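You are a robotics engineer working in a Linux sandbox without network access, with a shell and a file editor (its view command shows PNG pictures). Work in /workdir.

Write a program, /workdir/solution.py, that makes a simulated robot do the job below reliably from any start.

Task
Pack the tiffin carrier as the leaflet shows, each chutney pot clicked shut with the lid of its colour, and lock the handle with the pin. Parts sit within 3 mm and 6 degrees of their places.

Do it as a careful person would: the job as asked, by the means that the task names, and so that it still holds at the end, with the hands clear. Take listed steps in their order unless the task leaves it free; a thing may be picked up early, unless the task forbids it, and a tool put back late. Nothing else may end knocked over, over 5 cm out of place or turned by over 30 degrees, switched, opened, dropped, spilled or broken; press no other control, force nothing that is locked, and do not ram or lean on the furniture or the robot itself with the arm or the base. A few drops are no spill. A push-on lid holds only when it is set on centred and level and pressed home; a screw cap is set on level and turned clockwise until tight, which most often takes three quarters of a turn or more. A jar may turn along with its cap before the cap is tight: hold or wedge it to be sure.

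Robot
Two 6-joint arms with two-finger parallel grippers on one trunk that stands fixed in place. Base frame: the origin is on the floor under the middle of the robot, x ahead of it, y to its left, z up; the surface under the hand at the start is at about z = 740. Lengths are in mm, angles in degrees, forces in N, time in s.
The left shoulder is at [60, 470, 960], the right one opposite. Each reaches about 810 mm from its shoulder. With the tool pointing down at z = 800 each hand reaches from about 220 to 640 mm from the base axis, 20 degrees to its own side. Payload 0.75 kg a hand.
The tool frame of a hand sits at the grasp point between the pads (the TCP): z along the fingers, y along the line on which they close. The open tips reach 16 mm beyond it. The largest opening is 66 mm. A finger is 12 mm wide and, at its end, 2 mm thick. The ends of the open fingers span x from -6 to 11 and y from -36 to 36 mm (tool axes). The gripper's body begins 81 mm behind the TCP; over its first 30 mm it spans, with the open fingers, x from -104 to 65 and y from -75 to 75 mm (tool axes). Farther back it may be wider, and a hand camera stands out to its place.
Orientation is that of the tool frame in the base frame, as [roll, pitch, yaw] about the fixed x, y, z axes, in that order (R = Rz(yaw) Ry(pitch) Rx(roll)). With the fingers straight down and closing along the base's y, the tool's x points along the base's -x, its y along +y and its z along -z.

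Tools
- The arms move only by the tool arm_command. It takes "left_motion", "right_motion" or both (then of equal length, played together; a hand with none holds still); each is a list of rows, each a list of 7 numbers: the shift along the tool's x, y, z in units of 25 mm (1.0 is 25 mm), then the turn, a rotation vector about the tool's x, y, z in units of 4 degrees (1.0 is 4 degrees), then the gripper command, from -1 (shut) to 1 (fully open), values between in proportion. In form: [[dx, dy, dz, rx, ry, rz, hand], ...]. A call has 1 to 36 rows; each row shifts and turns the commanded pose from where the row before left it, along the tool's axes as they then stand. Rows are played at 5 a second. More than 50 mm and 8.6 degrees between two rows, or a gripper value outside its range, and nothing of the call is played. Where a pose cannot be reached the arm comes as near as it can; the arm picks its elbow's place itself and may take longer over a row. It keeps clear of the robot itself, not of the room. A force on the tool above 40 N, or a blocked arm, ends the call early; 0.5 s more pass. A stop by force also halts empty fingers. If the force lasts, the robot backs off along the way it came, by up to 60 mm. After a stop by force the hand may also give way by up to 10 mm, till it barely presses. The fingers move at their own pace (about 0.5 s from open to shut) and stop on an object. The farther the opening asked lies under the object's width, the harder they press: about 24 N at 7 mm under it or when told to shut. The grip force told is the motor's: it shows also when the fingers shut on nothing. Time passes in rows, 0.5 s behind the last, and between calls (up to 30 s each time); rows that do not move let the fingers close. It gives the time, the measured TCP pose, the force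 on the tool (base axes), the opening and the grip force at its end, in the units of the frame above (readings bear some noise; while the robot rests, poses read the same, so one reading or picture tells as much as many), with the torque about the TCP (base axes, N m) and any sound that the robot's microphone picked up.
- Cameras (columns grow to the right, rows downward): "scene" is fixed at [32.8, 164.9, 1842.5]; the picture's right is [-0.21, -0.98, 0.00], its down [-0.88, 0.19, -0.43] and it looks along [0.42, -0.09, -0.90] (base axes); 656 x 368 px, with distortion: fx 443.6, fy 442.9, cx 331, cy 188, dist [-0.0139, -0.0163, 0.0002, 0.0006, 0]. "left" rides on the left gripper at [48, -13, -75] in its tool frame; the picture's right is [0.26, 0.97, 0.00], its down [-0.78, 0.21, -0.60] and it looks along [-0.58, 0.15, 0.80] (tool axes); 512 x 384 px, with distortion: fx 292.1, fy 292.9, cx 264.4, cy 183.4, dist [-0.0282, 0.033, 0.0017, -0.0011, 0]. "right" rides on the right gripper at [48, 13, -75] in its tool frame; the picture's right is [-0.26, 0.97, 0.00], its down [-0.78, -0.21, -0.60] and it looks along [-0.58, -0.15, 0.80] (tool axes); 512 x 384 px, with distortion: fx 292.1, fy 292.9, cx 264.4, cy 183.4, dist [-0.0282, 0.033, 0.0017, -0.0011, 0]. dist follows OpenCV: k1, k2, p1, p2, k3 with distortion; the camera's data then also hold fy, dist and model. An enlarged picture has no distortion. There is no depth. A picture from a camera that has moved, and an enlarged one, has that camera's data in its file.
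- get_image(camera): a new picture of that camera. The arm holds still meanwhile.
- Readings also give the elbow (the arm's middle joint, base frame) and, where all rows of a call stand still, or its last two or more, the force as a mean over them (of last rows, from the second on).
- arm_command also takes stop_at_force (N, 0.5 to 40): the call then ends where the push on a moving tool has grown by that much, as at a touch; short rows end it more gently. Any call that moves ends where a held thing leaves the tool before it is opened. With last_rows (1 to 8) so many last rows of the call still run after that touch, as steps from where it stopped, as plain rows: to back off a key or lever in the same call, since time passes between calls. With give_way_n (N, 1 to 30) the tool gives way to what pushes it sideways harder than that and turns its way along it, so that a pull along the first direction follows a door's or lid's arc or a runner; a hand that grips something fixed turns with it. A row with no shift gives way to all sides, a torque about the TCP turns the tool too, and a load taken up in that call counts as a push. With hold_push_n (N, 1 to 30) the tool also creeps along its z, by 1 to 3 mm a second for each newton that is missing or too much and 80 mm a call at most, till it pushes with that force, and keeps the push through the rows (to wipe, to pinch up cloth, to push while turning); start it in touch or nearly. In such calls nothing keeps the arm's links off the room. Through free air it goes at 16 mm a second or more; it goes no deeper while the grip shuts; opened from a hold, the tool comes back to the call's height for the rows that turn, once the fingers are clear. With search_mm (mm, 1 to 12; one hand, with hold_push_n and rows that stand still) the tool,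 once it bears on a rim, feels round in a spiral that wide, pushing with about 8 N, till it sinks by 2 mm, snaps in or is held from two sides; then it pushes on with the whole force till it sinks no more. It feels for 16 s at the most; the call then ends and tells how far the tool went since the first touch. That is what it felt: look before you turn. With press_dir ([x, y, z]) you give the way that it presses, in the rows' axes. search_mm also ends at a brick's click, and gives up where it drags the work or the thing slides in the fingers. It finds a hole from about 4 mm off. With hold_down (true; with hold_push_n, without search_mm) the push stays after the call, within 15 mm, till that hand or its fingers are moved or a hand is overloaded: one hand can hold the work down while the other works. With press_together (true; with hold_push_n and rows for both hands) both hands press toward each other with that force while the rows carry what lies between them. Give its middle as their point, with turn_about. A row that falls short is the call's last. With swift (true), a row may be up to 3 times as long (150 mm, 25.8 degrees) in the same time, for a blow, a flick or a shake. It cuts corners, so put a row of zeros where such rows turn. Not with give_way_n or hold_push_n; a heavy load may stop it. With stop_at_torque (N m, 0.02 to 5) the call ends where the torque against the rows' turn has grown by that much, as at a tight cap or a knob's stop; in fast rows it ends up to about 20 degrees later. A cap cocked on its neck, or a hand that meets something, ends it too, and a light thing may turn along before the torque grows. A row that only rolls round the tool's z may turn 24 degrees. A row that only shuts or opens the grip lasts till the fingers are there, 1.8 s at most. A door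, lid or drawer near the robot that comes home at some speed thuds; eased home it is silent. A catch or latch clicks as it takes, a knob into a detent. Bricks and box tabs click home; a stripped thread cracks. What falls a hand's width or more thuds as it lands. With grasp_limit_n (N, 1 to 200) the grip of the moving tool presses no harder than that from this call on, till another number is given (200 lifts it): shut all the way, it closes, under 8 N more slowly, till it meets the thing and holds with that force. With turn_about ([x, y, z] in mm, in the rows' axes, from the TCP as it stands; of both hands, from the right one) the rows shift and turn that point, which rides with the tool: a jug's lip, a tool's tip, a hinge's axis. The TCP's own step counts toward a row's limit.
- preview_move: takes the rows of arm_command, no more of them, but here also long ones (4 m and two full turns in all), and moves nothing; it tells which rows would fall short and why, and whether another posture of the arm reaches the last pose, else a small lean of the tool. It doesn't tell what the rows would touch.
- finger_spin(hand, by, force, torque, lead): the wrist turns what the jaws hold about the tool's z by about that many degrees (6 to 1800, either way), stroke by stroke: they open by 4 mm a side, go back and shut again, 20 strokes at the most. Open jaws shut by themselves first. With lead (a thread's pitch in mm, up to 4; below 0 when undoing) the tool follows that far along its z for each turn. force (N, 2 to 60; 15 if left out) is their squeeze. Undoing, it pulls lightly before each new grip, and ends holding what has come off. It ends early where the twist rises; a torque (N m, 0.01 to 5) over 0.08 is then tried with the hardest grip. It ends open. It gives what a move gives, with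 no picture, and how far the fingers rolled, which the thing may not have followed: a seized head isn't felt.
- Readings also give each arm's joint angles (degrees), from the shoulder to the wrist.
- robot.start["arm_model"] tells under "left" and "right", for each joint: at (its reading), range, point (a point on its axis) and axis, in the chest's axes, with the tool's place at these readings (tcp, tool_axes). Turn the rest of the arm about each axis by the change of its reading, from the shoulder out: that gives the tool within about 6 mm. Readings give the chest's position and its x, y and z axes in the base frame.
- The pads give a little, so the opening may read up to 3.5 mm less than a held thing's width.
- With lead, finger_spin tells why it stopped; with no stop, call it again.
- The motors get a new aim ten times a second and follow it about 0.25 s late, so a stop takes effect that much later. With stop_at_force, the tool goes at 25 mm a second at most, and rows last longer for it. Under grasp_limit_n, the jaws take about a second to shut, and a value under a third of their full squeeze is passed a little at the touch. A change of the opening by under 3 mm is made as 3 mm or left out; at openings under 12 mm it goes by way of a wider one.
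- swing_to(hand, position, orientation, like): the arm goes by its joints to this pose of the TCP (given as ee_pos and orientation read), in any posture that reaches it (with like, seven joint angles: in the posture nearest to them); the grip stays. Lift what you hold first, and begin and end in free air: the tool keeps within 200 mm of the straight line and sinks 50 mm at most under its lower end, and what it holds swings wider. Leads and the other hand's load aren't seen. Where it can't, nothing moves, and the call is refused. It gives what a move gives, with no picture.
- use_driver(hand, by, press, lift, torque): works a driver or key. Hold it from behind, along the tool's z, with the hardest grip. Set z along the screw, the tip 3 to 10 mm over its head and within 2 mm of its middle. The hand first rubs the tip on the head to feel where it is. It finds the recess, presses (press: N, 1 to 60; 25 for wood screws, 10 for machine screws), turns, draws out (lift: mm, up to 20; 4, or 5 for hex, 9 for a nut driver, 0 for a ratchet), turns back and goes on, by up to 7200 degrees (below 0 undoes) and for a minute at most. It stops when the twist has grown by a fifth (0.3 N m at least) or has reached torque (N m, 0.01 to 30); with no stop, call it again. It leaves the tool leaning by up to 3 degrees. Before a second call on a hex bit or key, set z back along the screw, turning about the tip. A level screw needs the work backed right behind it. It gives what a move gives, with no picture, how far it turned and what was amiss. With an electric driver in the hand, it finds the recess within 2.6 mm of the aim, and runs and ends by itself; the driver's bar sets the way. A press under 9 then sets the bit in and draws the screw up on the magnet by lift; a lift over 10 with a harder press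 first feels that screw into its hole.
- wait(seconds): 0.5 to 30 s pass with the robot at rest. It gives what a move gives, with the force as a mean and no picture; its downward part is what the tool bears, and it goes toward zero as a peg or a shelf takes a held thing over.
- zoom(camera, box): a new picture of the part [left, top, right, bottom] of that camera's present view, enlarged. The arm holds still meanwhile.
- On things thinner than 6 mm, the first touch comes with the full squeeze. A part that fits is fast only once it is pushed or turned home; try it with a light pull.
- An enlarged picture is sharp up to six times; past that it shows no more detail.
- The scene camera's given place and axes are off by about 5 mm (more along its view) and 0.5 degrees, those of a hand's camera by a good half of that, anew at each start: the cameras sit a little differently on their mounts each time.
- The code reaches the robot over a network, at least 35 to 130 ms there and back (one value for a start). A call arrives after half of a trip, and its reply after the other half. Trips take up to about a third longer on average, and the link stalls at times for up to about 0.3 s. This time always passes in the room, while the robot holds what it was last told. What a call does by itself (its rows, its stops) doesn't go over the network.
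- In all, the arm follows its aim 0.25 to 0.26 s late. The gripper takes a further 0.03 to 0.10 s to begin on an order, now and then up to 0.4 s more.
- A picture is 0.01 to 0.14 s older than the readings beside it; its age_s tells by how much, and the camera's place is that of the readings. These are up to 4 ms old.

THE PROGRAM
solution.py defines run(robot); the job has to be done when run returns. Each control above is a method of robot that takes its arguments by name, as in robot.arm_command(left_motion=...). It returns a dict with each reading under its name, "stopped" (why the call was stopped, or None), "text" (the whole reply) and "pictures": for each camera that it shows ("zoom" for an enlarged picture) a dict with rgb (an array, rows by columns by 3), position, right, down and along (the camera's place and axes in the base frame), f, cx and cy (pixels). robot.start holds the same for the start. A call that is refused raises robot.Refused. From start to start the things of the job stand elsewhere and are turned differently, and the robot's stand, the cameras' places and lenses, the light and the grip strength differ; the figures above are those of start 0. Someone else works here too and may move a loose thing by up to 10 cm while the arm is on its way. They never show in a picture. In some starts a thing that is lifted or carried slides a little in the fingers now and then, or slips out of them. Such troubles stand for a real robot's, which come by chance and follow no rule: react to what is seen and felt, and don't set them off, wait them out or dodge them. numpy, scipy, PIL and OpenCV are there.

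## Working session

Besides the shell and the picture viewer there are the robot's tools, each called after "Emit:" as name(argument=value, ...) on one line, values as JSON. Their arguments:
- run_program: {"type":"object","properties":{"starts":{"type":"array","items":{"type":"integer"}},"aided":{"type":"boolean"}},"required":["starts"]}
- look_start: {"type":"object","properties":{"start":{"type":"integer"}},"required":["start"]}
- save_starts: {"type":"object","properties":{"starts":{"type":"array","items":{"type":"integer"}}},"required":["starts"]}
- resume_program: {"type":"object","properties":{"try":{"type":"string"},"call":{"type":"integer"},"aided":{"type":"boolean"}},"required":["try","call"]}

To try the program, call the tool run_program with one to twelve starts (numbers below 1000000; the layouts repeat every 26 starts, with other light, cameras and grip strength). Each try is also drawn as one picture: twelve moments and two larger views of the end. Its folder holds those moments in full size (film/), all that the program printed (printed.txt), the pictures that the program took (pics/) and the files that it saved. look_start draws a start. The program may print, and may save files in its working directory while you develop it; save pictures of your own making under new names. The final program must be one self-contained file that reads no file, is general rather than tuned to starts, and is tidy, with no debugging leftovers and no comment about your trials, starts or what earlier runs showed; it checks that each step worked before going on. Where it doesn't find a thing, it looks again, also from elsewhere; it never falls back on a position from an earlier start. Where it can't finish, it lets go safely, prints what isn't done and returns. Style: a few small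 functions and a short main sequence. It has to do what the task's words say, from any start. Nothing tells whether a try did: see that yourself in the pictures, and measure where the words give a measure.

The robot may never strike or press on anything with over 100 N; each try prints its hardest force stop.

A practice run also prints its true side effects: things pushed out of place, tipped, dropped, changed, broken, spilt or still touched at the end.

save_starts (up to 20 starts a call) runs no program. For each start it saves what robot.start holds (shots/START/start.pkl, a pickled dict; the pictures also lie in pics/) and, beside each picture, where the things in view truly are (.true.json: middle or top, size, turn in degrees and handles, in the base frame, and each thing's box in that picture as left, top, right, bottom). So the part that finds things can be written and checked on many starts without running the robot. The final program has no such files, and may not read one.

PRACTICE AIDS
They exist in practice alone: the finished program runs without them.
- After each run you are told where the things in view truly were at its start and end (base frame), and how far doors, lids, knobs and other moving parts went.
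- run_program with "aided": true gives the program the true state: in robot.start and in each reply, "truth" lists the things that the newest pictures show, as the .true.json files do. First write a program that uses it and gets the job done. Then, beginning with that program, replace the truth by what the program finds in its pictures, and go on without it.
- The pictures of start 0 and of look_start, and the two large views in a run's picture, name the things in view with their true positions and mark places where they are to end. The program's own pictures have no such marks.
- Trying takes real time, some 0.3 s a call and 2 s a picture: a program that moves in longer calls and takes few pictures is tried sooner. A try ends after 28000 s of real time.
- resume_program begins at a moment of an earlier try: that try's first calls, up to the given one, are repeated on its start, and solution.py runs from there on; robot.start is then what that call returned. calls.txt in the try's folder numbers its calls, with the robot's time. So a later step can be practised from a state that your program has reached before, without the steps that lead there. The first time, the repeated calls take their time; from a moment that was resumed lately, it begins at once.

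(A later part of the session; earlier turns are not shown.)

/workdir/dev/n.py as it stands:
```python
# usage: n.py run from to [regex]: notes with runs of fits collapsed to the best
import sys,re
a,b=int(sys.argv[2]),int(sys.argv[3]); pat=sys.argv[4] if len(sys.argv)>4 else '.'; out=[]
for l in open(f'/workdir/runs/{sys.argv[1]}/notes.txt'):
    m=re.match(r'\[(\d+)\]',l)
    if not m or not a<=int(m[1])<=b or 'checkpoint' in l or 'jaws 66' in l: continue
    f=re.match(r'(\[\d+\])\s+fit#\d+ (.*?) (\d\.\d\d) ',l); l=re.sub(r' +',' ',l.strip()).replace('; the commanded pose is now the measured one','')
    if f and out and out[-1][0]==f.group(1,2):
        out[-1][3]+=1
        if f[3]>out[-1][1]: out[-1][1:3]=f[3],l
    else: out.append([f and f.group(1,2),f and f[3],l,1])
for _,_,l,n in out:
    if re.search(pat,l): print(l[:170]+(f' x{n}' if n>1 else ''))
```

Emit:
run_program(starts=[104,105,109,114], aided=true)

```text
start 104: the program ran to its end; ended at 389 s after 154 calls; force stops 0; side effects: none; picture: runs/031_start104/film.png
truly, at the start (base frame, mm): tiffin carrier middle [545.0, 80.0, 827.0], turned -90.0 degrees; ribbed tin middle [397.0, 255.0, 764.0], turned 171.0 degrees; three well tin middle [407.0, 454.0, 764.0], turned -120.0 degrees; quartered tin middle [625.0, 411.0, 764.0], turned -175.0 degrees; cheela roll middle [713.0, -301.0, 753.0], turned -41.0 degrees; cheela roll middle [521.0, -383.0, 753.0], turned 14.0 degrees; cheela roll middle [503.0, -182.0, 761.0], turned -91.0 degrees; laddoo middle [385.0, -310.0, 764.0], turned -90.0 degrees; laddoo middle [330.0, -128.0, 756.0], turned -4.0 degrees; laddoo middle [555.0, -310.0, 764.0], turned -90.0 degrees; laddoo middle [562.0, -226.0, 764.0], turned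 -90.0 degrees; green chutney pot middle [493.0, -45.0, 753.0], turned 96.0 degrees; red chutney pot middle [408.0, -68.0, 753.0], turned 149.0 degrees; green chutney pot middle [317.0, -278.0, 753.0], turned 2.0 degrees; tiffin lid middle [562.0, 246.0, 749.0], turned -87.0 degrees; carrying handle middle [410.0, 59.0, 786.0], turned -90.0 degrees
truly, at the end (base frame, mm): tiffin carrier middle [545.0, 80.0, 827.0], turned -90.0 degrees; ribbed tin middle [397.0, 255.0, 764.0], turned 171.0 degrees; three well tin middle [398.0, 457.0, 764.0], turned -109.0 degrees; quartered tin middle [625.0, 411.0, 764.0], turned -175.0 degrees; cheela roll middle [713.0, -301.0, 753.0], turned -41.0 degrees; cheela roll middle [521.0, -383.0, 753.0], turned 14.0 degrees; cheela roll middle [503.0, -182.0, 761.0], turned -91.0 degrees; laddoo middle [385.0, -310.0, 764.0], turned -90.0 degrees; laddoo middle [330.0, -128.0, 756.0], turned -4.0 degrees; laddoo middle [555.0, -310.0, 764.0], turned -90.0 degrees; laddoo middle [562.0, -226.0, 764.0], turned -90.0 degrees; green chutney pot middle [493.0, -45.0, 753.0], turned 96.0 degrees; red chutney pot middle [408.0, -68.0, 753.0], turned 149.0 degrees; green chutney pot middle [317.0, -278.0, 753.0], turned 2.0 degrees; tiffin lid middle [562.0, 246.0, 749.0], turned -87.0 degrees; carrying handle middle [522.0, 473.0, 766.0], turned -121.0 degrees
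calls 154 real 335 cpu 54

start 105: the program ran to its end; ended at 404 s after 154 calls; force stops 0; side effects: none; picture: runs/031_start105/film.png
truly, at the start (base frame, mm): tiffin carrier middle [511.0, 193.0, 827.0], turned -91.0 degrees; ribbed tin middle [360.0, 360.0, 764.0], turned -90.0 degrees; three well tin middle [321.0, 533.0, 764.0], turned -87.0 degrees; quartered tin middle [502.0, 552.0, 764.0], turned 45.0 degrees; cheela roll middle [468.0, -18.0, 753.0], turned 96.0 degrees; cheela roll middle [478.0, -97.0, 761.0], turned 22.0 degrees; cheela roll middle [316.0, -201.0, 761.0], turned -162.0 degrees; laddoo middle [393.0, -281.0, 756.0], turned 45.0 degrees; laddoo middle [410.0, -210.0, 764.0], turned -90.0 degrees; laddoo middle [505.0, -210.0, 764.0], turned -90.0 degrees; laddoo middle [406.0, 20.0, 756.0], turned -180.0 degrees; green chutney pot middle [305.0, 29.0, 753.0], turned 36.0 degrees; red chutney pot middle [579.0, -97.0, 753.0], turned 2.0 degrees; green chutney pot middle [388.0, -33.0, 753.0], turned -89.0 degrees; tiffin lid middle [511.0, 349.0, 749.0], turned -87.0 degrees; carrying handle middle [371.0, 154.0, 786.0], turned -101.0 degrees
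truly, at the end (base frame, mm): tiffin carrier middle [510.0, 192.0, 827.0], turned -92.0 degrees; ribbed tin middle [360.0, 360.0, 764.0], turned -90.0 degrees; three well tin middle [321.0, 533.0, 764.0], turned -87.0 degrees; quartered tin middle [502.0, 552.0, 764.0], turned 45.0 degrees; cheela roll middle [468.0, -18.0, 753.0], turned 96.0 degrees; cheela roll middle [478.0, -97.0, 761.0], turned 22.0 degrees; cheela roll middle [316.0, -201.0, 761.0], turned -162.0 degrees; laddoo middle [393.0, -281.0, 756.0], turned 45.0 degrees; laddoo middle [410.0, -210.0, 764.0], turned -90.0 degrees; laddoo middle [505.0, -210.0, 764.0], turned -90.0 degrees; laddoo middle [406.0, 20.0, 756.0], turned -180.0 degrees; green chutney pot middle [305.0, 29.0, 753.0], turned 36.0 degrees; red chutney pot middle [579.0, -97.0, 753.0], turned 2.0 degrees; green chutney pot middle [388.0, -33.0, 753.0], turned -89.0 degrees; tiffin lid middle [511.0, 349.0, 749.0], turned -87.0 degrees; carrying handle middle [664.0, 543.0, 766.0], turned 1.0 degrees
calls 154 real 349 cpu 56

start 109: the program ran to its end; ended at 300 s after 126 calls; force stops 0; side effects: none; picture: runs/031_start109/film.png
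truly, at the start (base frame, mm): tiffin carrier middle [507.0, 126.0, 827.0], turned -95.0 degrees; ribbed tin middle [362.0, 327.0, 764.0], turned 0.0 degrees; three well tin middle [361.0, 506.0, 764.0], turned 115.0 degrees; quartered tin middle [617.0, 501.0, 764.0], turned -151.0 degrees; cheela roll middle [508.0, -5.0, 753.0], turned 136.0 degrees; cheela roll middle [394.0, -155.0, 761.0], turned -145.0 degrees; cheela roll middle [492.0, -100.0, 757.0], turned 139.0 degrees; laddoo middle [688.0, -167.0, 756.0], turned -34.0 degrees; laddoo middle [556.0, -345.0, 756.0], turned 48.0 degrees; laddoo middle [577.0, -258.0, 756.0], turned 180.0 degrees; laddoo middle [512.0, -176.0, 764.0], turned -90.0 degrees; green chutney pot middle [411.0, -23.0, 753.0], turned 80.0 degrees; red chutney pot middle [597.0, -170.0, 753.0], turned 149.0 degrees; green chutney pot middle [340.0, -83.0, 753.0], turned -98.0 degrees; tiffin lid middle [518.0, 302.0, 749.0], turned -90.0 degrees; carrying handle middle [361.0, 105.0, 786.0], turned -104.0 degrees
truly, at the end (base frame, mm): tiffin carrier middle [507.0, 126.0, 827.0], turned -95.0 degrees; ribbed tin middle [362.0, 327.0, 764.0], turned 0.0 degrees; three well tin middle [361.0, 506.0, 764.0], turned 115.0 degrees; quartered tin middle [617.0, 501.0, 764.0], turned -151.0 degrees; cheela roll middle [508.0, -5.0, 753.0], turned 136.0 degrees; cheela roll middle [394.0, -155.0, 761.0], turned -145.0 degrees; cheela roll middle [492.0, -100.0, 757.0], turned 139.0 degrees; laddoo middle [688.0, -167.0, 756.0], turned -34.0 degrees; laddoo middle [556.0, -345.0, 756.0], turned 48.0 degrees; laddoo middle [577.0, -258.0, 756.0], turned 180.0 degrees; laddoo middle [512.0, -176.0, 764.0], turned -90.0 degrees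; green chutney pot middle [411.0, -23.0, 753.0], turned 80.0 degrees; red chutney pot middle [597.0, -170.0, 753.0], turned 149.0 degrees; green chutney pot middle [340.0, -83.0, 753.0], turned -98.0 degrees; tiffin lid middle [518.0, 302.0, 749.0], turned -90.0 degrees; carrying handle middle [377.0, 99.0, 786.0], turned -104.0 degrees
calls 126 real 273 cpu 53

start 114: the program ran to its end; ended at 655 s after 261 calls; force stops 0; side effects: none; picture: runs/031_start114/film.png
truly, at the start (base frame, mm): tiffin carrier middle [527.0, 235.0, 827.0], turned -91.0 degrees; ribbed tin middle [411.0, 439.0, 764.0], turned -86.0 degrees; three well tin middle [501.0, 617.0, 764.0], turned -97.0 degrees; quartered tin middle [745.0, 557.0, 764.0], turned 79.0 degrees; cheela roll middle [506.0, -185.0, 761.0], turned -137.0 degrees; cheela roll middle [605.0, 48.0, 753.0], turned -113.0 degrees; cheela roll middle [343.0, -240.0, 753.0], turned -176.0 degrees; laddoo middle [385.0, -160.0, 764.0], turned -90.0 degrees; laddoo middle [541.0, 16.0, 756.0], turned -150.0 degrees; laddoo middle [661.0, -71.0, 756.0], turned 133.0 degrees; laddoo middle [562.0, -76.0, 764.0], turned -90.0 degrees; green chutney pot middle [314.0, -84.0, 753.0], turned -147.0 degrees; red chutney pot middle [418.0, 100.0, 753.0], turned -81.0 degrees; green chutney pot middle [358.0, 84.0, 753.0], turned 155.0 degrees; tiffin lid middle [569.0, 413.0, 749.0], turned -86.0 degrees; carrying handle middle [384.0, 235.0, 786.0], turned -92.0 degrees
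truly, at the end (base frame, mm): tiffin carrier middle [524.0, 235.0, 827.0], turned -92.0 degrees; ribbed tin middle [411.0, 439.0, 764.0], turned -86.0 degrees; three well tin middle [505.0, 614.0, 764.0], turned -97.0 degrees; quartered tin middle [745.0, 557.0, 764.0], turned 79.0 degrees; cheela roll middle [506.0, -185.0, 761.0], turned -137.0 degrees; cheela roll middle [605.0, 48.0, 753.0], turned -113.0 degrees; laddoo middle [541.0, 16.0, 756.0], turned -150.0 degrees; laddoo middle [661.0, -71.0, 756.0], turned 133.0 degrees; laddoo middle [562.0, -76.0, 764.0], turned -90.0 degrees; red chutney pot middle [418.0, 100.0, 753.0], turned -81.0 degrees; green chutney pot middle [358.0, 84.0, 753.0], turned 155.0 degrees; tiffin lid middle [569.0, 413.0, 749.0], turned -86.0 degrees; carrying handle middle [417.0, 665.0, 751.0], turned -148.0 degrees; tiffin pin middle [334.0, 236.0, 763.0], turned -1.0 degrees; green pot lid middle [487.0, 96.0, 745.0], turned -173.0 degrees; red pot lid middle [450.0, 19.0, 745.0], turned -172.0 degrees
calls 261 real 574 cpu 141
```

```bash
cd /workdir; for s in 104 105 109 114; do echo == $s; python3 dev/n.py 031_start$s 0 2000 'PLAN|PRINT|DROP|FOUND|RECOV|FAILED' | grep -v "PRINT dropped" | sed -E 's/\[\(\[/(/; s/PRINT //; s/ +/ /g' | cut -c1-110 | head -16; done
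```

```text
== 104
[69] PLAN handle left 0.12 l5 t20 d0 [403.1 61.6 761.2] -> [537.9 83. 891. ]
[82] DROP handle 38.65 -5.97 -1.29
[94] FOUND handle [447.8 51.4 760.4] (482.0, 51.0, 759.0], 82)]
[103] PLAN handle left 0.93 l-1 t-85 d1 [447.8 51.4 760.4] -> [518. 478. 744.5]
[132] PLAN handle left 0.12 l-9 t-20 d0 [521.3 475.7 736.7] -> [537.8 83.1 891. ]
[153] RECOVERED handle
== 105
[69] PLAN handle left 0.06 l-5 t10 d0 [373.5 149.9 761.7] -> [512.9 187.8 891. ]
[83] DROP handle 31.22 9.09 6.46
[95] FOUND handle [408.3 149.2 758.2] (433.0, 153.0, 758.0], 81)]
[104] PLAN handle left 0.83 l-3 t-80 d1 [408.3 149.2 758.2] -> [668. 538. 744.5]
[131] PLAN handle left 0.11 l10 t10 d0 [668.9 541. 735.5] -> [513.3 187.2 891.6]
[153] RECOVERED handle
== 109
[69] PLAN handle left 0.06 l0 t10 d0 [357. 104.8 761.8] -> [502.5 127. 891. ]
[82] DROP handle 19.71 -7.26 6.09
[94] FOUND handle [373. 100.4 761.5] (377.0, 101.0, 786.0], 0)]
[103] PLAN handle left 0.06 l0 t10 d0 [373. 100.4 761.5] -> [502.4 127. 891.1]
[125] RECOVERED handle
== 114
[69] PLAN handle left 0.05 l-5 t0 d0 [380.1 236.8 762.2] -> [522.6 237. 891. ]
[82] DROP handle 19.01 11.32 0.22
[94] FOUND handle [403.6 232.2 754.3] (433.0, 229.0, 754.0], 90)]
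[103] PLAN handle left 1.58 l-1 t-85 d1 [403.6 232.2 754.3] -> [386. 670. 744.5]
[119] the handle sits badly in the hand
[136] FOUND handle [405.6 232.9 757.6] (436.0, 229.0, 755.0], 89)]
[145] PLAN handle left 0.69 l0 t-80 d1 [405.6 232.9 757.6] -> [398. 694. 744.5]
[170] the handle is not where it was
[179] FOUND handle [398.7 688.9 756.3] (417.0, 665.0, 751.0], 97)]
[188] PLAN none handle
[188] no grip reaches the handle
[197] FOUND handle [399.1 688. 755.6] (417.0, 665.0, 751.0], 97)]
[206] PLAN none handle
[206] no grip reaches the handle
[215] FOUND handle [398.6 689.1 756.6] (417.0, 665.0, 751.0], 97)]
[224] PLAN none handle
```

```bash
cd /workdir; ls; wc -l src/*.py; cat src/j_job.py
```

```text
__pycache__
bak
dev
pics
runs
shots
solution.py
src
start0
tmp
  105 src/a_geo.py
  190 src/b_arm.py
  119 src/c_view.py
  147 src/d_shapes.py
  156 src/e_fit.py
  161 src/f_world.py
  297 src/g_plan.py
  237 src/h_look.py
  253 src/i_hand.py
  179 src/j_job.py
 1844 total


# ---------------------------------------------------------------- the job

def leaflet(world):
    """The leaflet's steps in their order: which kind of part goes where."""
    carrier, ribbed, wells, quartered = world.things[:4]
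    yield TINS[0], Target(shift(Z * SEAT), carrier)
    for y in (LANE, -LANE, 0):
        yield ROLL, Target(shift([0, y, TIN_FLOOR + ROLL.rest]), ribbed, carrier)
    yield TINS[1], Target(shift(Z * PITCH), ribbed, carrier)
    for colour, x in (("green", -WELL), ("green", WELL), ("red", 0)):
        yield POTS[colour], Target(shift([x, 0, TIN_FLOOR]), wells)
    for colour in ("green", "red"):
        for pot in world.of(POTS[colour]):
            yield CAPS[colour], Target(shift(Z * CAP_HEIGHT), pot)
    yield TINS[2], Target(shift(Z * PITCH), wells, carrier)
    for x, y in itertools.product((-QUARTER, QUARTER), repeat=2):
        yield LADDOO, Target(shift([x, y, TIN_FLOOR + LADDOO.rest]), quartered, carrier)
    yield LID, Target(shift(Z * PITCH), quartered, carrier)
    yield HANDLE, Target(shift(Z * HANDLE_HEIGHT), carrier)
    yield PIN, Target(shift(Z * HOLE_HEIGHT), carrier)


def misfit(thing, target, across=None, turned=4.5):
    """How far a thing is from its place: 1 is as far as is let pass."""
    shape, worst = thing.shape, 0.0
    across = across or (np.array([2.6, 4.0]) if shape is PIN else 2.4 if shape.small or shape is HANDLE else 1.9)
    tilted = np.inf if shape in (ROLL, LADDOO, PIN) else 1.5 if shape in (LID, *TINS) else 4.5
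    for off in (inv(pose) @ thing.pose for pose in target.poses()):
        tilt, yaw = np.degrees(np.arccos(np.clip([off[2, 2], abs(off[0, 0])], -1, 1)))
        worst = max(worst, np.hypot(*off[:2, 3] / across), off[2, 3] / 3.5, tilt / tilted, yaw / turned * bool(shape.period))
    return worst


def seated(world, thing, target):
    """Whether a part is in its place, a pot's lid with a click; each correction widens what is let pass."""
    if thing.shape in CAPS.values():
        return world.packer.snapped and misfit(thing, target) < 2
    return misfit(thing, target) < 1 + 0.12 * thing.corrections


def inspect(world, arm, thing, target):
    """Measures how a part sits in the carrier; raises Trouble if it is not about in its place."""
    shape, carrier = thing.shape, world.carrier
    view = look_at(world, arm, carry(target.pose(), shape.middle), 240)
    if thing is not world.top():
        sight_stack(world, view, 3.0)
    views, look, yaw = [into_tin(world, view) if shape.small else view], against_steel(shape), 3 * bool(shape.period)
    fitted = lambda T: fit(views, look, T, [4, 4, 3, 3, 3, yaw], reach=7.0)
    pose, share = fitted(target.pose())
    if shape is PIN and share < 0.58:
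        askew = [upright(-POST * X, swing) @ shift((POST - out) * X) for out in range(0, 61, 12) for swing in range(-8, 9, 4)]
        pose, share = max((fitted(target.pose() @ T) for T in askew), key=lambda pair: pair[1])
    if not convincing(shape, share):
        raise Trouble(f"the {thing.name} is not to be seen in its place")
    if pose[2, 2] > np.cos(np.radians(1.5 if shape is LID else 8 if shape in TINS else 4)):
        pose = fit(views, look, upright(pose[:3, 3], yaw_of(pose)), [3, 3, 2, 0, 0, yaw], reach=4.0)[0]
    thing.pose = pose
    if thing is world.top() and abs((pose - target.pose())[2, 3]) < 8:
        thing.pose = upright([*pose[:2, 3], target.pose()[2, 3]], yaw_of(pose))
        offset, tilt = sight_seat(world, arm, thing)
        if offset is not None:
            world.move_stack(carrier, shift((pose - carrier.pose)[:3, 3] * [1, 1, 0] - offset) @ carrier.pose)
        sight_posts(world, view, POSTS, [0.2, 0.2, 0, 0, 0, 0.7], [turn(Z * degrees) for degrees in range(-4, 5, 2)])
        thing.pose = pose if shape is LID else pose @ turn(tilt)


def move(world, thing, target):
    """Makes the next move of a thing: into its place, or to a spot where it can be taken better. Gives the arm."""
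    thing.corrections += inside(world, thing.pose)
    shape, goal = thing.shape, target.pose()
    slight = misfit(thing, target, 9, 2 if shape is PIN else 10) < 1 and shape not in (*POTS.values(), *CAPS.values())
    if slight and shape is ROLL:
        coax(world, world.packer, thing, target)
        return world.packer
    if slight:
        thing.pose = shift((thing.pose - goal)[:3, 3] * [1, 1, 0]) @ goal
    plan = best_plan(world, thing, goal, "slide") if slight else plan_for(world, thing, goal)
    if plan.grip is None:
        raise Trouble(f"no grip reaches the {thing.name}")
    arm = plan.arm
    park(world, world.helper if arm is world.packer else world.packer)
    if shape is PIN:
        sight_closed(world, arm)
    if slight:
        slide(world, plan, thing, target)
        return arm
    take(world, plan, thing)
    if plan.target is goal:
        (insert_pin if shape is PIN else put)(world, arm, target)
        thing.pose = target.pose()
    else:
        lay_down(world, arm, plan.target)
        thing.pose = upright([*thing.pose[:2, 3], TABLE + shape.rest], yaw_of(thing.pose))
        arm.set_jaws(WIDEST)
        sight(arm.look(), thing)
    return arm


def finish(world, arm, thing, target):
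    """Checks a part that lies in the carrier, and clicks it shut if it is a pot's lid."""
    inspect(world, arm, thing, target)
    if thing.shape in CAPS.values() and not arm.snapped and misfit(thing, target) < 2:
        click_shut(world, arm, thing)
        inspect(world, arm, thing, target)
    if seated(world, thing, target):
        thing.pose, thing.packed = upright([*thing.pose[:2, 3], target.pose()[2, 3]], yaw_of(thing.pose)), True


def empty_hand(world, arm):
    """Draws the hand out, and lays what it holds back where it came from, or else where that is easiest."""
    for attempt in range(5):
        try:
            if arm.load and not arm.holding():
                arm.load.pose, arm.load = arm.tool() @ arm.hold, None
            withdraw(arm)
            if arm.load:
                arm.hold = inv(arm.plan.grip.pose) if attempt else arm.hold
                spots = [*free_spots(world, arm.load, arm, attempt), arm.plan.source] if attempt > 1 else [arm.load.home]
                spot = min(spots, key=lambda pose: Plan(world, arm, arm.load, pose, pose, [arm.plan.grip]).risk)
                lay_down(world, arm, spot, look=not attempt)
            return
        except Trouble as why:
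            print(why)


def next_part(world, shape):
    """The loose part of this kind to go on with: one that is in the carrier, else the easiest to get."""
    return min((thing for thing in world.of(shape) if not thing.packed), key=lambda thing: (
        np.inf if thing.pose is None else -1 if inside(world, thing.pose)
        else 300 * thing.troubles + np.linalg.norm(thing.pose[:3, 3] - world.packer.shoulder)))


def pack(world, shape, target):
    """Brings one part of this kind into its place; after trouble it looks again and tries anew."""
    world.packer.snapped, lost = False, None
    for _ in range(20):
        arm, thing = world.packer, lost or next_part(world, shape)
        try:
            if lost or thing.pose is None:
                find_again(world, thing)
                if thing.pose is None or shape.small or not inside(world, thing.pose):
                    find_carrier(world)
                lost, thing = None, next_part(world, shape)
            if thing.pose is None:
                raise Trouble(f"the {thing.name} is not in sight")
            if not seated(world, thing, target):
                arm = move(world, thing, target)
            if inside(world, thing.pose):
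                park(world, world.helper if arm is world.packer else world.packer)
                finish(world, arm, thing, target)
            if thing.packed:
                return
        except Trouble as why:
            print(why)
            lost, thing.troubles = thing, thing.troubles + 1
            for arm in world.arms:
                empty_hand(world, arm)
            if thing.troubles > 7 or any(arm.load for arm in world.arms):
                break
    raise Trouble(f"the {shape.name} could not be packed")


def run(robot):
    world = World(robot)
    try:
        survey(world)
        for shape, target in leaflet(world):
            pack(world, shape, target)
    except Trouble as why:
        print(f"Stopped: {why}. Not packed:", ", ".join(thing.name for thing in world.things if not thing.packed))
    else:
        print("The carrier is packed and its handle is locked.")
    for arm in world.arms:
        try:
            park(world, arm)
        except Trouble as why:
            print(why)
```

```bash
cd /workdir; cat src/a_geo.py src/b_arm.py src/c_view.py
```

```text
"""Packs the tiffin carrier as its leaflet shows and locks the handle with the pin.

Both arms first calibrate themselves on their own pictures. Every part is then found by fitting
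its outline, taken with a grip planned for clearance, measured in the hand, set down and checked.
Lengths are in mm; a pose is a 4 x 4 matrix in the base frame.
"""
import copy
import functools
import itertools
import re

import cv2
import numpy as np
from scipy import ndimage
from scipy.optimize import linear_sum_assignment
from scipy.spatial import ConvexHull, cKDTree
from scipy.spatial.transform import Rotation

X, Y, Z = np.eye(3)
TABLE = 740.0


class Trouble(Exception):
    """A step went wrong in a way that another attempt may mend."""


# ---------------------------------------------------------------- geometry

def unit(v):
    v = np.asarray(v, float)
    return v / (np.linalg.norm(v, axis=-1, keepdims=True) + 1e-12)


def shift(p):
    T = np.eye(4)
    T[:3, 3] = p
    return T


def turn(degrees):
    """The pose that turns by a rotation vector."""
    T = np.eye(4)
    T[:3, :3] = cv2.Rodrigues(np.radians(np.asarray(degrees, float)))[0]
    return T


def frame(p, z, x):
    """The pose at p with this z axis and its x axis as near to x as can be."""
    z = unit(z)
    y = unit(np.cross(z, x))
    T = shift(p)
    T[:3, :3] = np.column_stack([np.cross(y, z), y, z])
    return T


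def inv(T):
    return np.linalg.inv(T)


def carry(T, points):
    return np.asarray(points, float) @ T[:3, :3].T + T[:3, 3]


def twist(T):
    """The rotation vector of a pose, in degrees."""
    return np.degrees(cv2.Rodrigues(np.ascontiguousarray(T[:3, :3]))[0].ravel())


def yaw_of(T):
    return np.degrees(np.arctan2(T[1, 0], T[0, 0]))


def upright(p, yaw=0.0):
    return shift(p) @ turn(Z * yaw)


def spun(T, degrees):
    """The pose turned about its own origin, by a rotation vector in the base's axes."""
    return shift(T[:3, 3]) @ turn(degrees) @ shift(-T[:3, 3]) @ T


def blend(A, B, k):
    T = A @ turn(k * twist(inv(A) @ B))
    T[:3, 3] = A[:3, 3] + k * (B[:3, 3] - A[:3, 3])
    return T


def between(A, B, mm, degrees):
    """Poses on the straight way from A to B, B included, in steps no longer than given."""
    n = int(max(np.linalg.norm(B[:3, 3] - A[:3, 3]) / mm, np.linalg.norm(twist(inv(A) @ B)) / degrees)) + 1
    return [blend(A, B, k / n) for k in range(1, n + 1)]


def solve(residuals, x, sigma, scales, trust=0.25):
    """Robust Gauss-Newton steps from x, one for each scale, with a prior of this sigma about zero."""
    free = np.flatnonzero(sigma)
    x = np.array(x, float)
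    for scale in scales:
        r = residuals(x)
        J = np.array([residuals(x + 1e-3 * step) - r for step in np.diag(sigma)[free]]).T * 1e3
        w = trust / (scale * (1 + (r / scale) ** 2)) ** 2
        H = J.T @ (J * w[:, None]) + np.eye(len(free))
        x[free] -= sigma[free] * np.linalg.solve(H, J.T @ (w * r) + x[free] / sigma[free])
    return x


# ---------------------------------------------------------------- arms

UPPER_ARM, FOREARM, HAND = np.array([59.55, 0.0, 300.0]), 300.0, 199.7
JOINT_LOW = np.array([-120.0, -80.0, 24.0, -125.0, 11.0, -168.0])
JOINT_HIGH = np.array([120.0, 68.5, 168.0, 125.0, 121.0, 168.0])
SPARE = np.array([1, 0.2, 1, 1, 1, 1])
DITHER = np.array([0.5, 1.2, -0.7, 0.7, 0.7, 0.7])
FADING = np.vstack([np.linspace([1.4] * 6, [0.4, 0.4, 0.1, 0.4, 0.4, 1], 14), np.linspace(1.0, 0.5, 5)[:, None] * np.eye(6)[5]])
FRICTION = np.array([0.1, 0.85, 0.35, 0.2, 0.3, 0.2])
STIFFNESS = np.array([1.2, 4.3, 3.5, 0.45, 1.0, 0.1])
FLEX = 0.2
WIDEST = 66.0
PICTURE, FOCAL = np.array([512, 384]), 292.0


def forward(q):
    """The tool's pose relative to the shoulder at these joint angles."""
    return (turn(Z * q[0]) @ turn(Y * q[1]) @ shift(UPPER_ARM) @ turn(Y * q[2]) @ shift(Z * FOREARM)
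            @ turn(Z * q[3]) @ turn(Y * q[4]) @ turn(Z * q[5]) @ shift(Z * HAND))


def inverse(T):
    """The elbow-up joint angles for a tool pose relative to the shoulder; NaN where out of reach."""
    w = T[:3, 3] - HAND * T[:3, 2]
    upper, crank = np.linalg.norm(UPPER_ARM), np.arctan2(UPPER_ARM[0], UPPER_ARM[2])
    cos = (w @ w - upper ** 2 - FOREARM ** 2) / (2 * upper * FOREARM)
    if abs(cos) > 1:
        return np.full(6, np.nan)
    bend = np.arccos(cos)
    lift = np.arctan2(np.hypot(w[0], w[1]), w[2]) - np.arctan2(FOREARM * np.sin(bend), upper + FOREARM * cos)
    q = np.degrees([np.arctan2(w[1], w[0]), lift - crank, bend + crank])
    M = (turn(Z * q[0]) @ turn(Y * (q[1] + q[2]))).T @ T
    wrist = [np.arctan2(M[1, 2], M[0, 2]), np.arccos(np.clip(M[2, 2], -1, 1)), np.arctan2(M[2, 1], -M[2, 0])]
    return np.r_[q, np.degrees(wrist)]


def sag(q):
    """By how much gravity bends each soft joint beyond its command; FLEX times that more goes unread."""
    upper, fore = np.sin(np.radians([q[1] + 11, q[1] + q[2]]))
    return np.array([0.0, 0.7 * upper + 0.7 * fore, 0.45 * fore, 0.0, 0.0, 0.0])


class Arm:
    """One arm with its calibration (joint offsets, camera mount, shoulder pose, focal length) and its camera's tint."""

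    SIGMA = np.array([1, .7, .7, 2.5, 2.5, 2.5, .4, .4, .4, 3, 3, 4, .5, .5, 4, 4, 3, .003])

    def __init__(self, robot, name):
        self.robot, self.name = robot, name
        self.side = 1.0 if name == "left" else -1.0
        self.shoulder = np.array([60.0, 470.0 * self.side, 960.0])
        self.mount = frame([48, -13 * self.side, -75], [-0.58, 0.155 * self.side, 0.80], [0.259 * self.side, 0.966, 0])
        self.calibration, self.tint, self.snapped = np.zeros(len(self.SIGMA)), np.ones(3, np.float32), False
        self.read(robot.start)
        self.wish, self.command, self.bias = self.q.copy(), self.q - sag(self.q), np.zeros(6)
        self.jaws, self.way, self.load, self.plan, self.hold = WIDEST, [], None, None, None

    def read(self, reply):
        T = shift(reply[self.name + "_ee_pos"] - self.shoulder)
        T[:3, :3] = Rotation.from_euler("xyz", reply[self.name + "_orientation"], degrees=True).as_matrix()
        self.q, self.opening, self.reply = inverse(T), reply[self.name + "_opening"], reply
        self.snapped |= bool(re.search("heard.*(snap|click)", reply["text"]))

    def base(self):
        return shift(self.shoulder + self.calibration[14:17]) @ turn([*self.calibration[12:14], 0])

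    def tool(self, q=None):
        """Where the tool truly is at these joint readings, by default the present ones."""
        q = self.q if q is None else q
        return self.base() @ forward(q + self.calibration[:6] + FLEX * sag(q))

    def lens(self):
        """The camera's pose in the tool's frame."""
        return shift(self.calibration[9:12]) @ self.mount @ turn(self.calibration[6:9])

    def joints(self, T, spare=0.0):
        """The joint readings at which the tool is truly at T, or None if it cannot get there."""
        q = inverse(inv(self.base()) @ T) - self.calibration[:6]
        q -= FLEX * sag(q)
        return q if np.all((q > JOINT_LOW + spare * SPARE) & (q < JOINT_HIGH - spare * SPARE)) else None

    def toward(self, T):
        """The joint readings for T, or, where that is just out of reach, for T leaning a little outward."""
        axis = unit(np.cross(T[:3, 2], T[:3, 3] - self.shoulder))
        for degrees in np.arange(0, 5, 0.25):
            if (q := self.joints(spun(T, degrees * axis), -1.0)) is not None:
                return q
        raise Trouble(f"the {self.name} arm cannot reach")

    def pressing(self, q, newtons):
        """The joint readings to aim at, so that a tool that is held up at q presses straight down."""
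        levers = np.array([(forward(q + step) - forward(q))[2, 3] for step in np.eye(6)]) / np.radians(1000)
        return q - newtons * levers / STIFFNESS

    def mirrored(self, q):
        return np.array(q, float) * [self.side, 1, 1, self.side, 1, self.side]

    def send(self, commands, **options):
        """Plays these joint commands as rows; a call that ends early raises Trouble."""
        for start in range(0, len(commands), 36):
            part = list(np.minimum(commands[start:start + 36], JOINT_HIGH + 6 * SPARE))
            poses = [forward(q) for q in [self.command] + part]
            steps = [inv(A) @ B for A, B in zip(poses, poses[1:])]
            rows = [[*map(float, S[:3, 3] / 25), *map(float, twist(S) / 4), 2 * self.jaws / WIDEST - 1] for S in steps]
            try:
                self.read(self.robot.arm_command(**{self.name + "_motion": rows}, **options))
                self.command, why = part[-1], self.reply["stopped"]
            except self.robot.Refused as refusal:
                why = refusal
            if why is not None:
                self.command, self.wish = self.q - sag(self.q), self.q.copy()
                self.resync()
                raise Trouble(f"the {self.name} arm stopped: {why}")

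    def resync(self):
        """Sets the robot's commanded pose anew, so that it and the one kept here agree."""
        T = forward(self.command)
        like = np.insert(self.mirrored(self.command) * [-1, 1, 1, -1, 1, -1], 2, 0.0)
        try:
            self.read(self.robot.swing_to(
                hand=self.name, position=(T[:3, 3] + self.shoulder).tolist(), like=like.tolist(),
                orientation=Rotation.from_matrix(T[:3, :3]).as_euler("xyz", degrees=True).tolist()))
        except self.robot.Refused:
            pass

    def follow(self, path, dither=0.0):
        """Passes through these joint readings, a row each. Dither frees the joints from their friction."""
        shakes = DITHER * dither * (-1.0) ** np.arange(len(path))[:, None]
        pushes = FRICTION * np.clip(np.diff([self.wish, *path], axis=0) / 0.1, -1, 1) * (0.4 if np.any(dither) else 1.0)
        extras = [*(pushes + shakes), 0 if np.any(dither) else pushes[-1], 0]
        self.wish = path[-1]
        self.send([q - sag(q) + self.bias + extra for q, extra in zip([*path, path[-1], path[-1]], extras)])

    def travel(self, *stops, mm=32.0):
        """Moves by the joints through these readings, gently at both ends."""
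        fine = np.vstack([np.linspace(a, b, int(abs(a - b).max() / 3) + 2) for a, b in zip([self.wish, *stops], stops)])
        steps = [inv(forward(a)) @ forward(b) for a, b in zip(fine, fine[1:])]
        run = np.r_[0, np.cumsum([max(np.linalg.norm(S[:3, 3]) / mm, np.linalg.norm(twist(S)) / 6.5) for S in steps])]
        n = int(run[-1]) + 3
        at = np.cumsum(np.minimum(np.minimum(np.arange(1, n + 1), np.arange(n, 0, -1)), 2.5))
        self.follow(list(np.column_stack([np.interp(at / at[-1] * run[-1], run, angles) for angles in fine.T])))

    def line(self, *stops, mm=10.0, dither=1.0):
        """Moves the tool straight through these poses; with dither it ends by letting that die away."""
        path = [self.toward(P) for A, B in zip([self.tool(self.wish), *stops], stops) for P in between(A, B, mm, 3.0)]
        if abs(np.diff([self.wish] + path, axis=0)).max() > 30:
            raise Trouble(f"the {self.name} arm cannot go straight there")
        fading = FADING if dither else FADING[:0]
        self.follow(path + [path[-1]] * len(fading), dither * np.vstack([np.ones((len(path), 6)), fading]))

    def miss(self, point=0 * Z):
        """From where this point of the tool is to where it should be."""
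        return carry(self.tool(self.wish), point) - carry(self.tool(), point)

    def settle(self, T, within=0.7, height=2.5, point=0 * Z):
        """Brings the tool to T in free air, its point this near across and in height, and learns the joints' bias."""
        least = np.inf
        for attempt in range(8):
            self.line(T)
            least = min(least, np.linalg.norm(self.miss()))
            if np.linalg.norm(self.miss(point) / [within, within, height]) < 1 + 0.1 * attempt:
                return
            if least > 7 and attempt >= 2:
                self.bias = np.zeros(6)
                raise Trouble(f"something is in the {self.name} hand's way")
            self.bias = np.clip(self.bias + np.clip(self.wish - self.q, -0.6, 0.6) / (2 + attempt / 2), -1, 1)

    def press(self, newtons):
        """Pushes straight down on what the tool touches, and eases off again."""
        shares = (0.1, 0.2, 0.4, 0.6, 0.8, 0.9, 1, 1, 1, 0.6, 0.3, 0)
        self.send([self.pressing(self.q, k * newtons) - sag(self.q) + self.bias for k in shares])
        self.wish = self.q.copy()

    def holding(self):
        return self.load is not None and self.opening > 0.5 * self.plan.grip.width

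    def set_jaws(self, opening, force=200.0):
        self.jaws = float(np.clip(opening, 0, WIDEST))
        self.send([self.command] * 2, grasp_limit_n=force)

    def look(self, point=None, radius=0.0):
        """The camera's view; given a point, an enlarged view of what lies within this radius of it."""
        centre = half = PICTURE / 2
        if point is not None:
            *across, depth = carry(inv(self.tool() @ self.lens()), point)
            half = half * np.clip(FOCAL * radius / depth / half[1], 0.25, 1)
            centre = np.clip(centre + FOCAL * np.array(across) / depth, half, PICTURE - half)
        reply = self.robot.zoom(camera=self.name, box=[int(round(edge)) for edge in (*(centre - half), *(centre + half))])
        return View(self, reply["pictures"]["zoom"])


# ---------------------------------------------------------------- pictures

WOOD = np.array([0.29, 0.38])


def finger_corners(opening):
    """The corners of each finger's hull, in the tool's frame."""
    rings = [(16.5, -4.5, 8.5, 0, 2), (-29, -22, 23, 4, 22), (-47, -28, 28, 7, 27), (-57, -22, 22, 8, 27)]
    return [np.array([[x, side * (opening / 2 + y), z] for z, x0, x1, y0, y1 in rings for x in (x0, x1) for y in (y0, y1)])
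            for side in (1, -1)]


class View:
    """A picture of a hand camera, with the arm's readings at that moment."""

    def __init__(self, arm, picture):
        self.arm, self.q, self.rgb = arm, arm.q.copy(), picture["rgb"]
        self.f, self.centre = picture["f"], np.array([picture["cx"], picture["cy"]])
        self.smooth = cv2.GaussianBlur(self.rgb.astype(np.float32), (0, 0), 0.7) * arm.tint
        self.clear = np.ones(self.rgb.shape[:2], np.float32)
        self.place()
        for corners in finger_corners(arm.opening):
            self.cover(carry(arm.tool(), corners), 1.5)

    def place(self):
        """Works out where the camera was, by the arm's present calibration."""
        self.pose = self.arm.tool(self.q) @ self.arm.lens()
        self.eye, self.focal = self.pose[:3, 3], self.f * (1 + self.arm.calibration[17])

    def project(self, points):
        P = (points - self.eye) @ self.pose[:3, :3]
        return self.centre + self.focal * P[..., :2] / np.maximum(P[..., 2:], 3.0)

    def pixel(self, point):
        """The size of a pixel at this point."""
        return max((point - self.eye) @ self.pose[:3, 2], 3.0) / self.focal

    def shadow(self, points, margin):
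        """1 in the part of the picture that a convex body takes up, 0 elsewhere."""
        pad = margin * np.vstack([np.eye(3), -np.eye(3)])
        hull = cv2.convexHull(self.project((points[:, None] + pad).reshape(-1, 3)).astype(np.int32))
        return cv2.fillConvexPoly(np.zeros_like(self.clear), hull, 1.0)

    def cover(self, points, margin):
        self.clear = self.clear * (1 - self.shadow(points, margin))

    def through(self, points):
        """The view through an opening with these corners."""
        view = copy.copy(self)
        view.clear = self.clear * self.shadow(points, 0.0)
        return view

    def sample(self, uv):
        """Colours at these pixels, and whether each is in the picture and not hidden."""
        flat = uv.reshape(-1, uv.shape[-2], 2).astype(np.float32)
        colours, clear = (cv2.remap(image, flat, None, cv2.INTER_LINEAR) for image in (self.smooth, self.clear))
        return colours.reshape(uv.shape[:-1] + (3,)), clear.reshape(uv.shape[:-1]) > 0.99


def balance_colours(arm, views):
    """Takes the colour cast out of this arm's pictures, by the hue of the wooden table."""
    hues = -np.diff(np.log(np.vstack([view.smooth[::6, ::6].reshape(-1, 3) for view in views]) + 4))
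    red, blue = np.median(hues[hues.sum(1) > 0.4], axis=0) - WOOD
    for colours in [arm.tint] + [view.smooth for view in views]:
        colours *= np.exp([-red, 0, blue])


def match_features(views):
    """Pairs of like features in two views: both views' numbers and both normalised image points."""
    sift = cv2.SIFT_create(900, contrastThreshold=0.015, enable_precise_upscale=True)
    found, pairs = [], []
    for view in views:
        mask = cv2.erode(view.clear, np.ones((15, 15))).astype(np.uint8)
        keys, marks = sift.detectAndCompute(cv2.cvtColor(view.rgb, cv2.COLOR_RGB2GRAY), mask)
        if len(keys) > 5:
            rays = (np.array([key.pt for key in keys]) - view.centre) / view.f
            found.append((views.index(view), rays, np.sqrt(marks / marks.sum(1, keepdims=True))))
    for (i, rays_i, marks_i), (j, rays_j, marks_j) in itertools.combinations(found, 2):
        cost = 1 - marks_i @ marks_j.T
        best, two = cost.argmin(1), np.partition(cost, 1, axis=1)
        good = (two[:, 0] < 0.55 * two[:, 1]) & (cost.argmin(0)[best] == np.arange(len(best)))
        if good.sum() >= 5:
            pairs.append(np.column_stack([np.tile([i, j], (good.sum(), 1)), rays_i[good], rays_j[best[good]]]))
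    return np.vstack(pairs)


def feature_rays(views, pairs):
    """For both ends of each pair: the camera's rotation, its place and the ray to the feature."""
    poses, zooms = np.array([view.pose for view in views]), np.array([view.focal / view.f for view in views])
    for end in (0, 1):
        k = pairs[:, end].astype(int)
        rays = np.column_stack([pairs[:, 2 + 2 * end:4 + 2 * end] / zooms[k, None], np.ones(len(k))])
        yield poses[k, :3, :3], poses[k, :3, 3], np.einsum("nij,nj->ni", poses[k, :3, :3], rays)


def epipolar_misses(views, pairs):
    """By how many pixels the two rays of each pair miss each other."""
    (Ra, pa, a), (Rb, pb, b) = feature_rays(views, pairs)
    na, nb = np.cross(pb - pa, a), np.cross(pb - pa, b)
    slopes = np.hstack([np.einsum("nji,nj->ni", Rb, na)[:, :2], np.einsum("nji,nj->ni", Ra, nb)[:, :2]])
    return views[0].f * np.sum(na * b, 1) / np.linalg.norm(slopes, axis=1)


def calibrate(arms, views, misses, scales, more=()):
    """Fits both arms' calibrations, and more unknowns of these sigmas, so that misses(unknowns) vanish."""
    def residuals(x):
        for arm, c in zip(arms, x[:36].reshape(2, 18)):
            arm.calibration = c.copy()
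        for view in views:
            view.place()
        return misses(x[36:])

    start = np.concatenate([arm.calibration for arm in arms] + [np.zeros(len(more))])
    x = solve(residuals, start, np.r_[Arm.SIGMA, Arm.SIGMA, more], scales)
    residuals(x)
    return x[36:]
```

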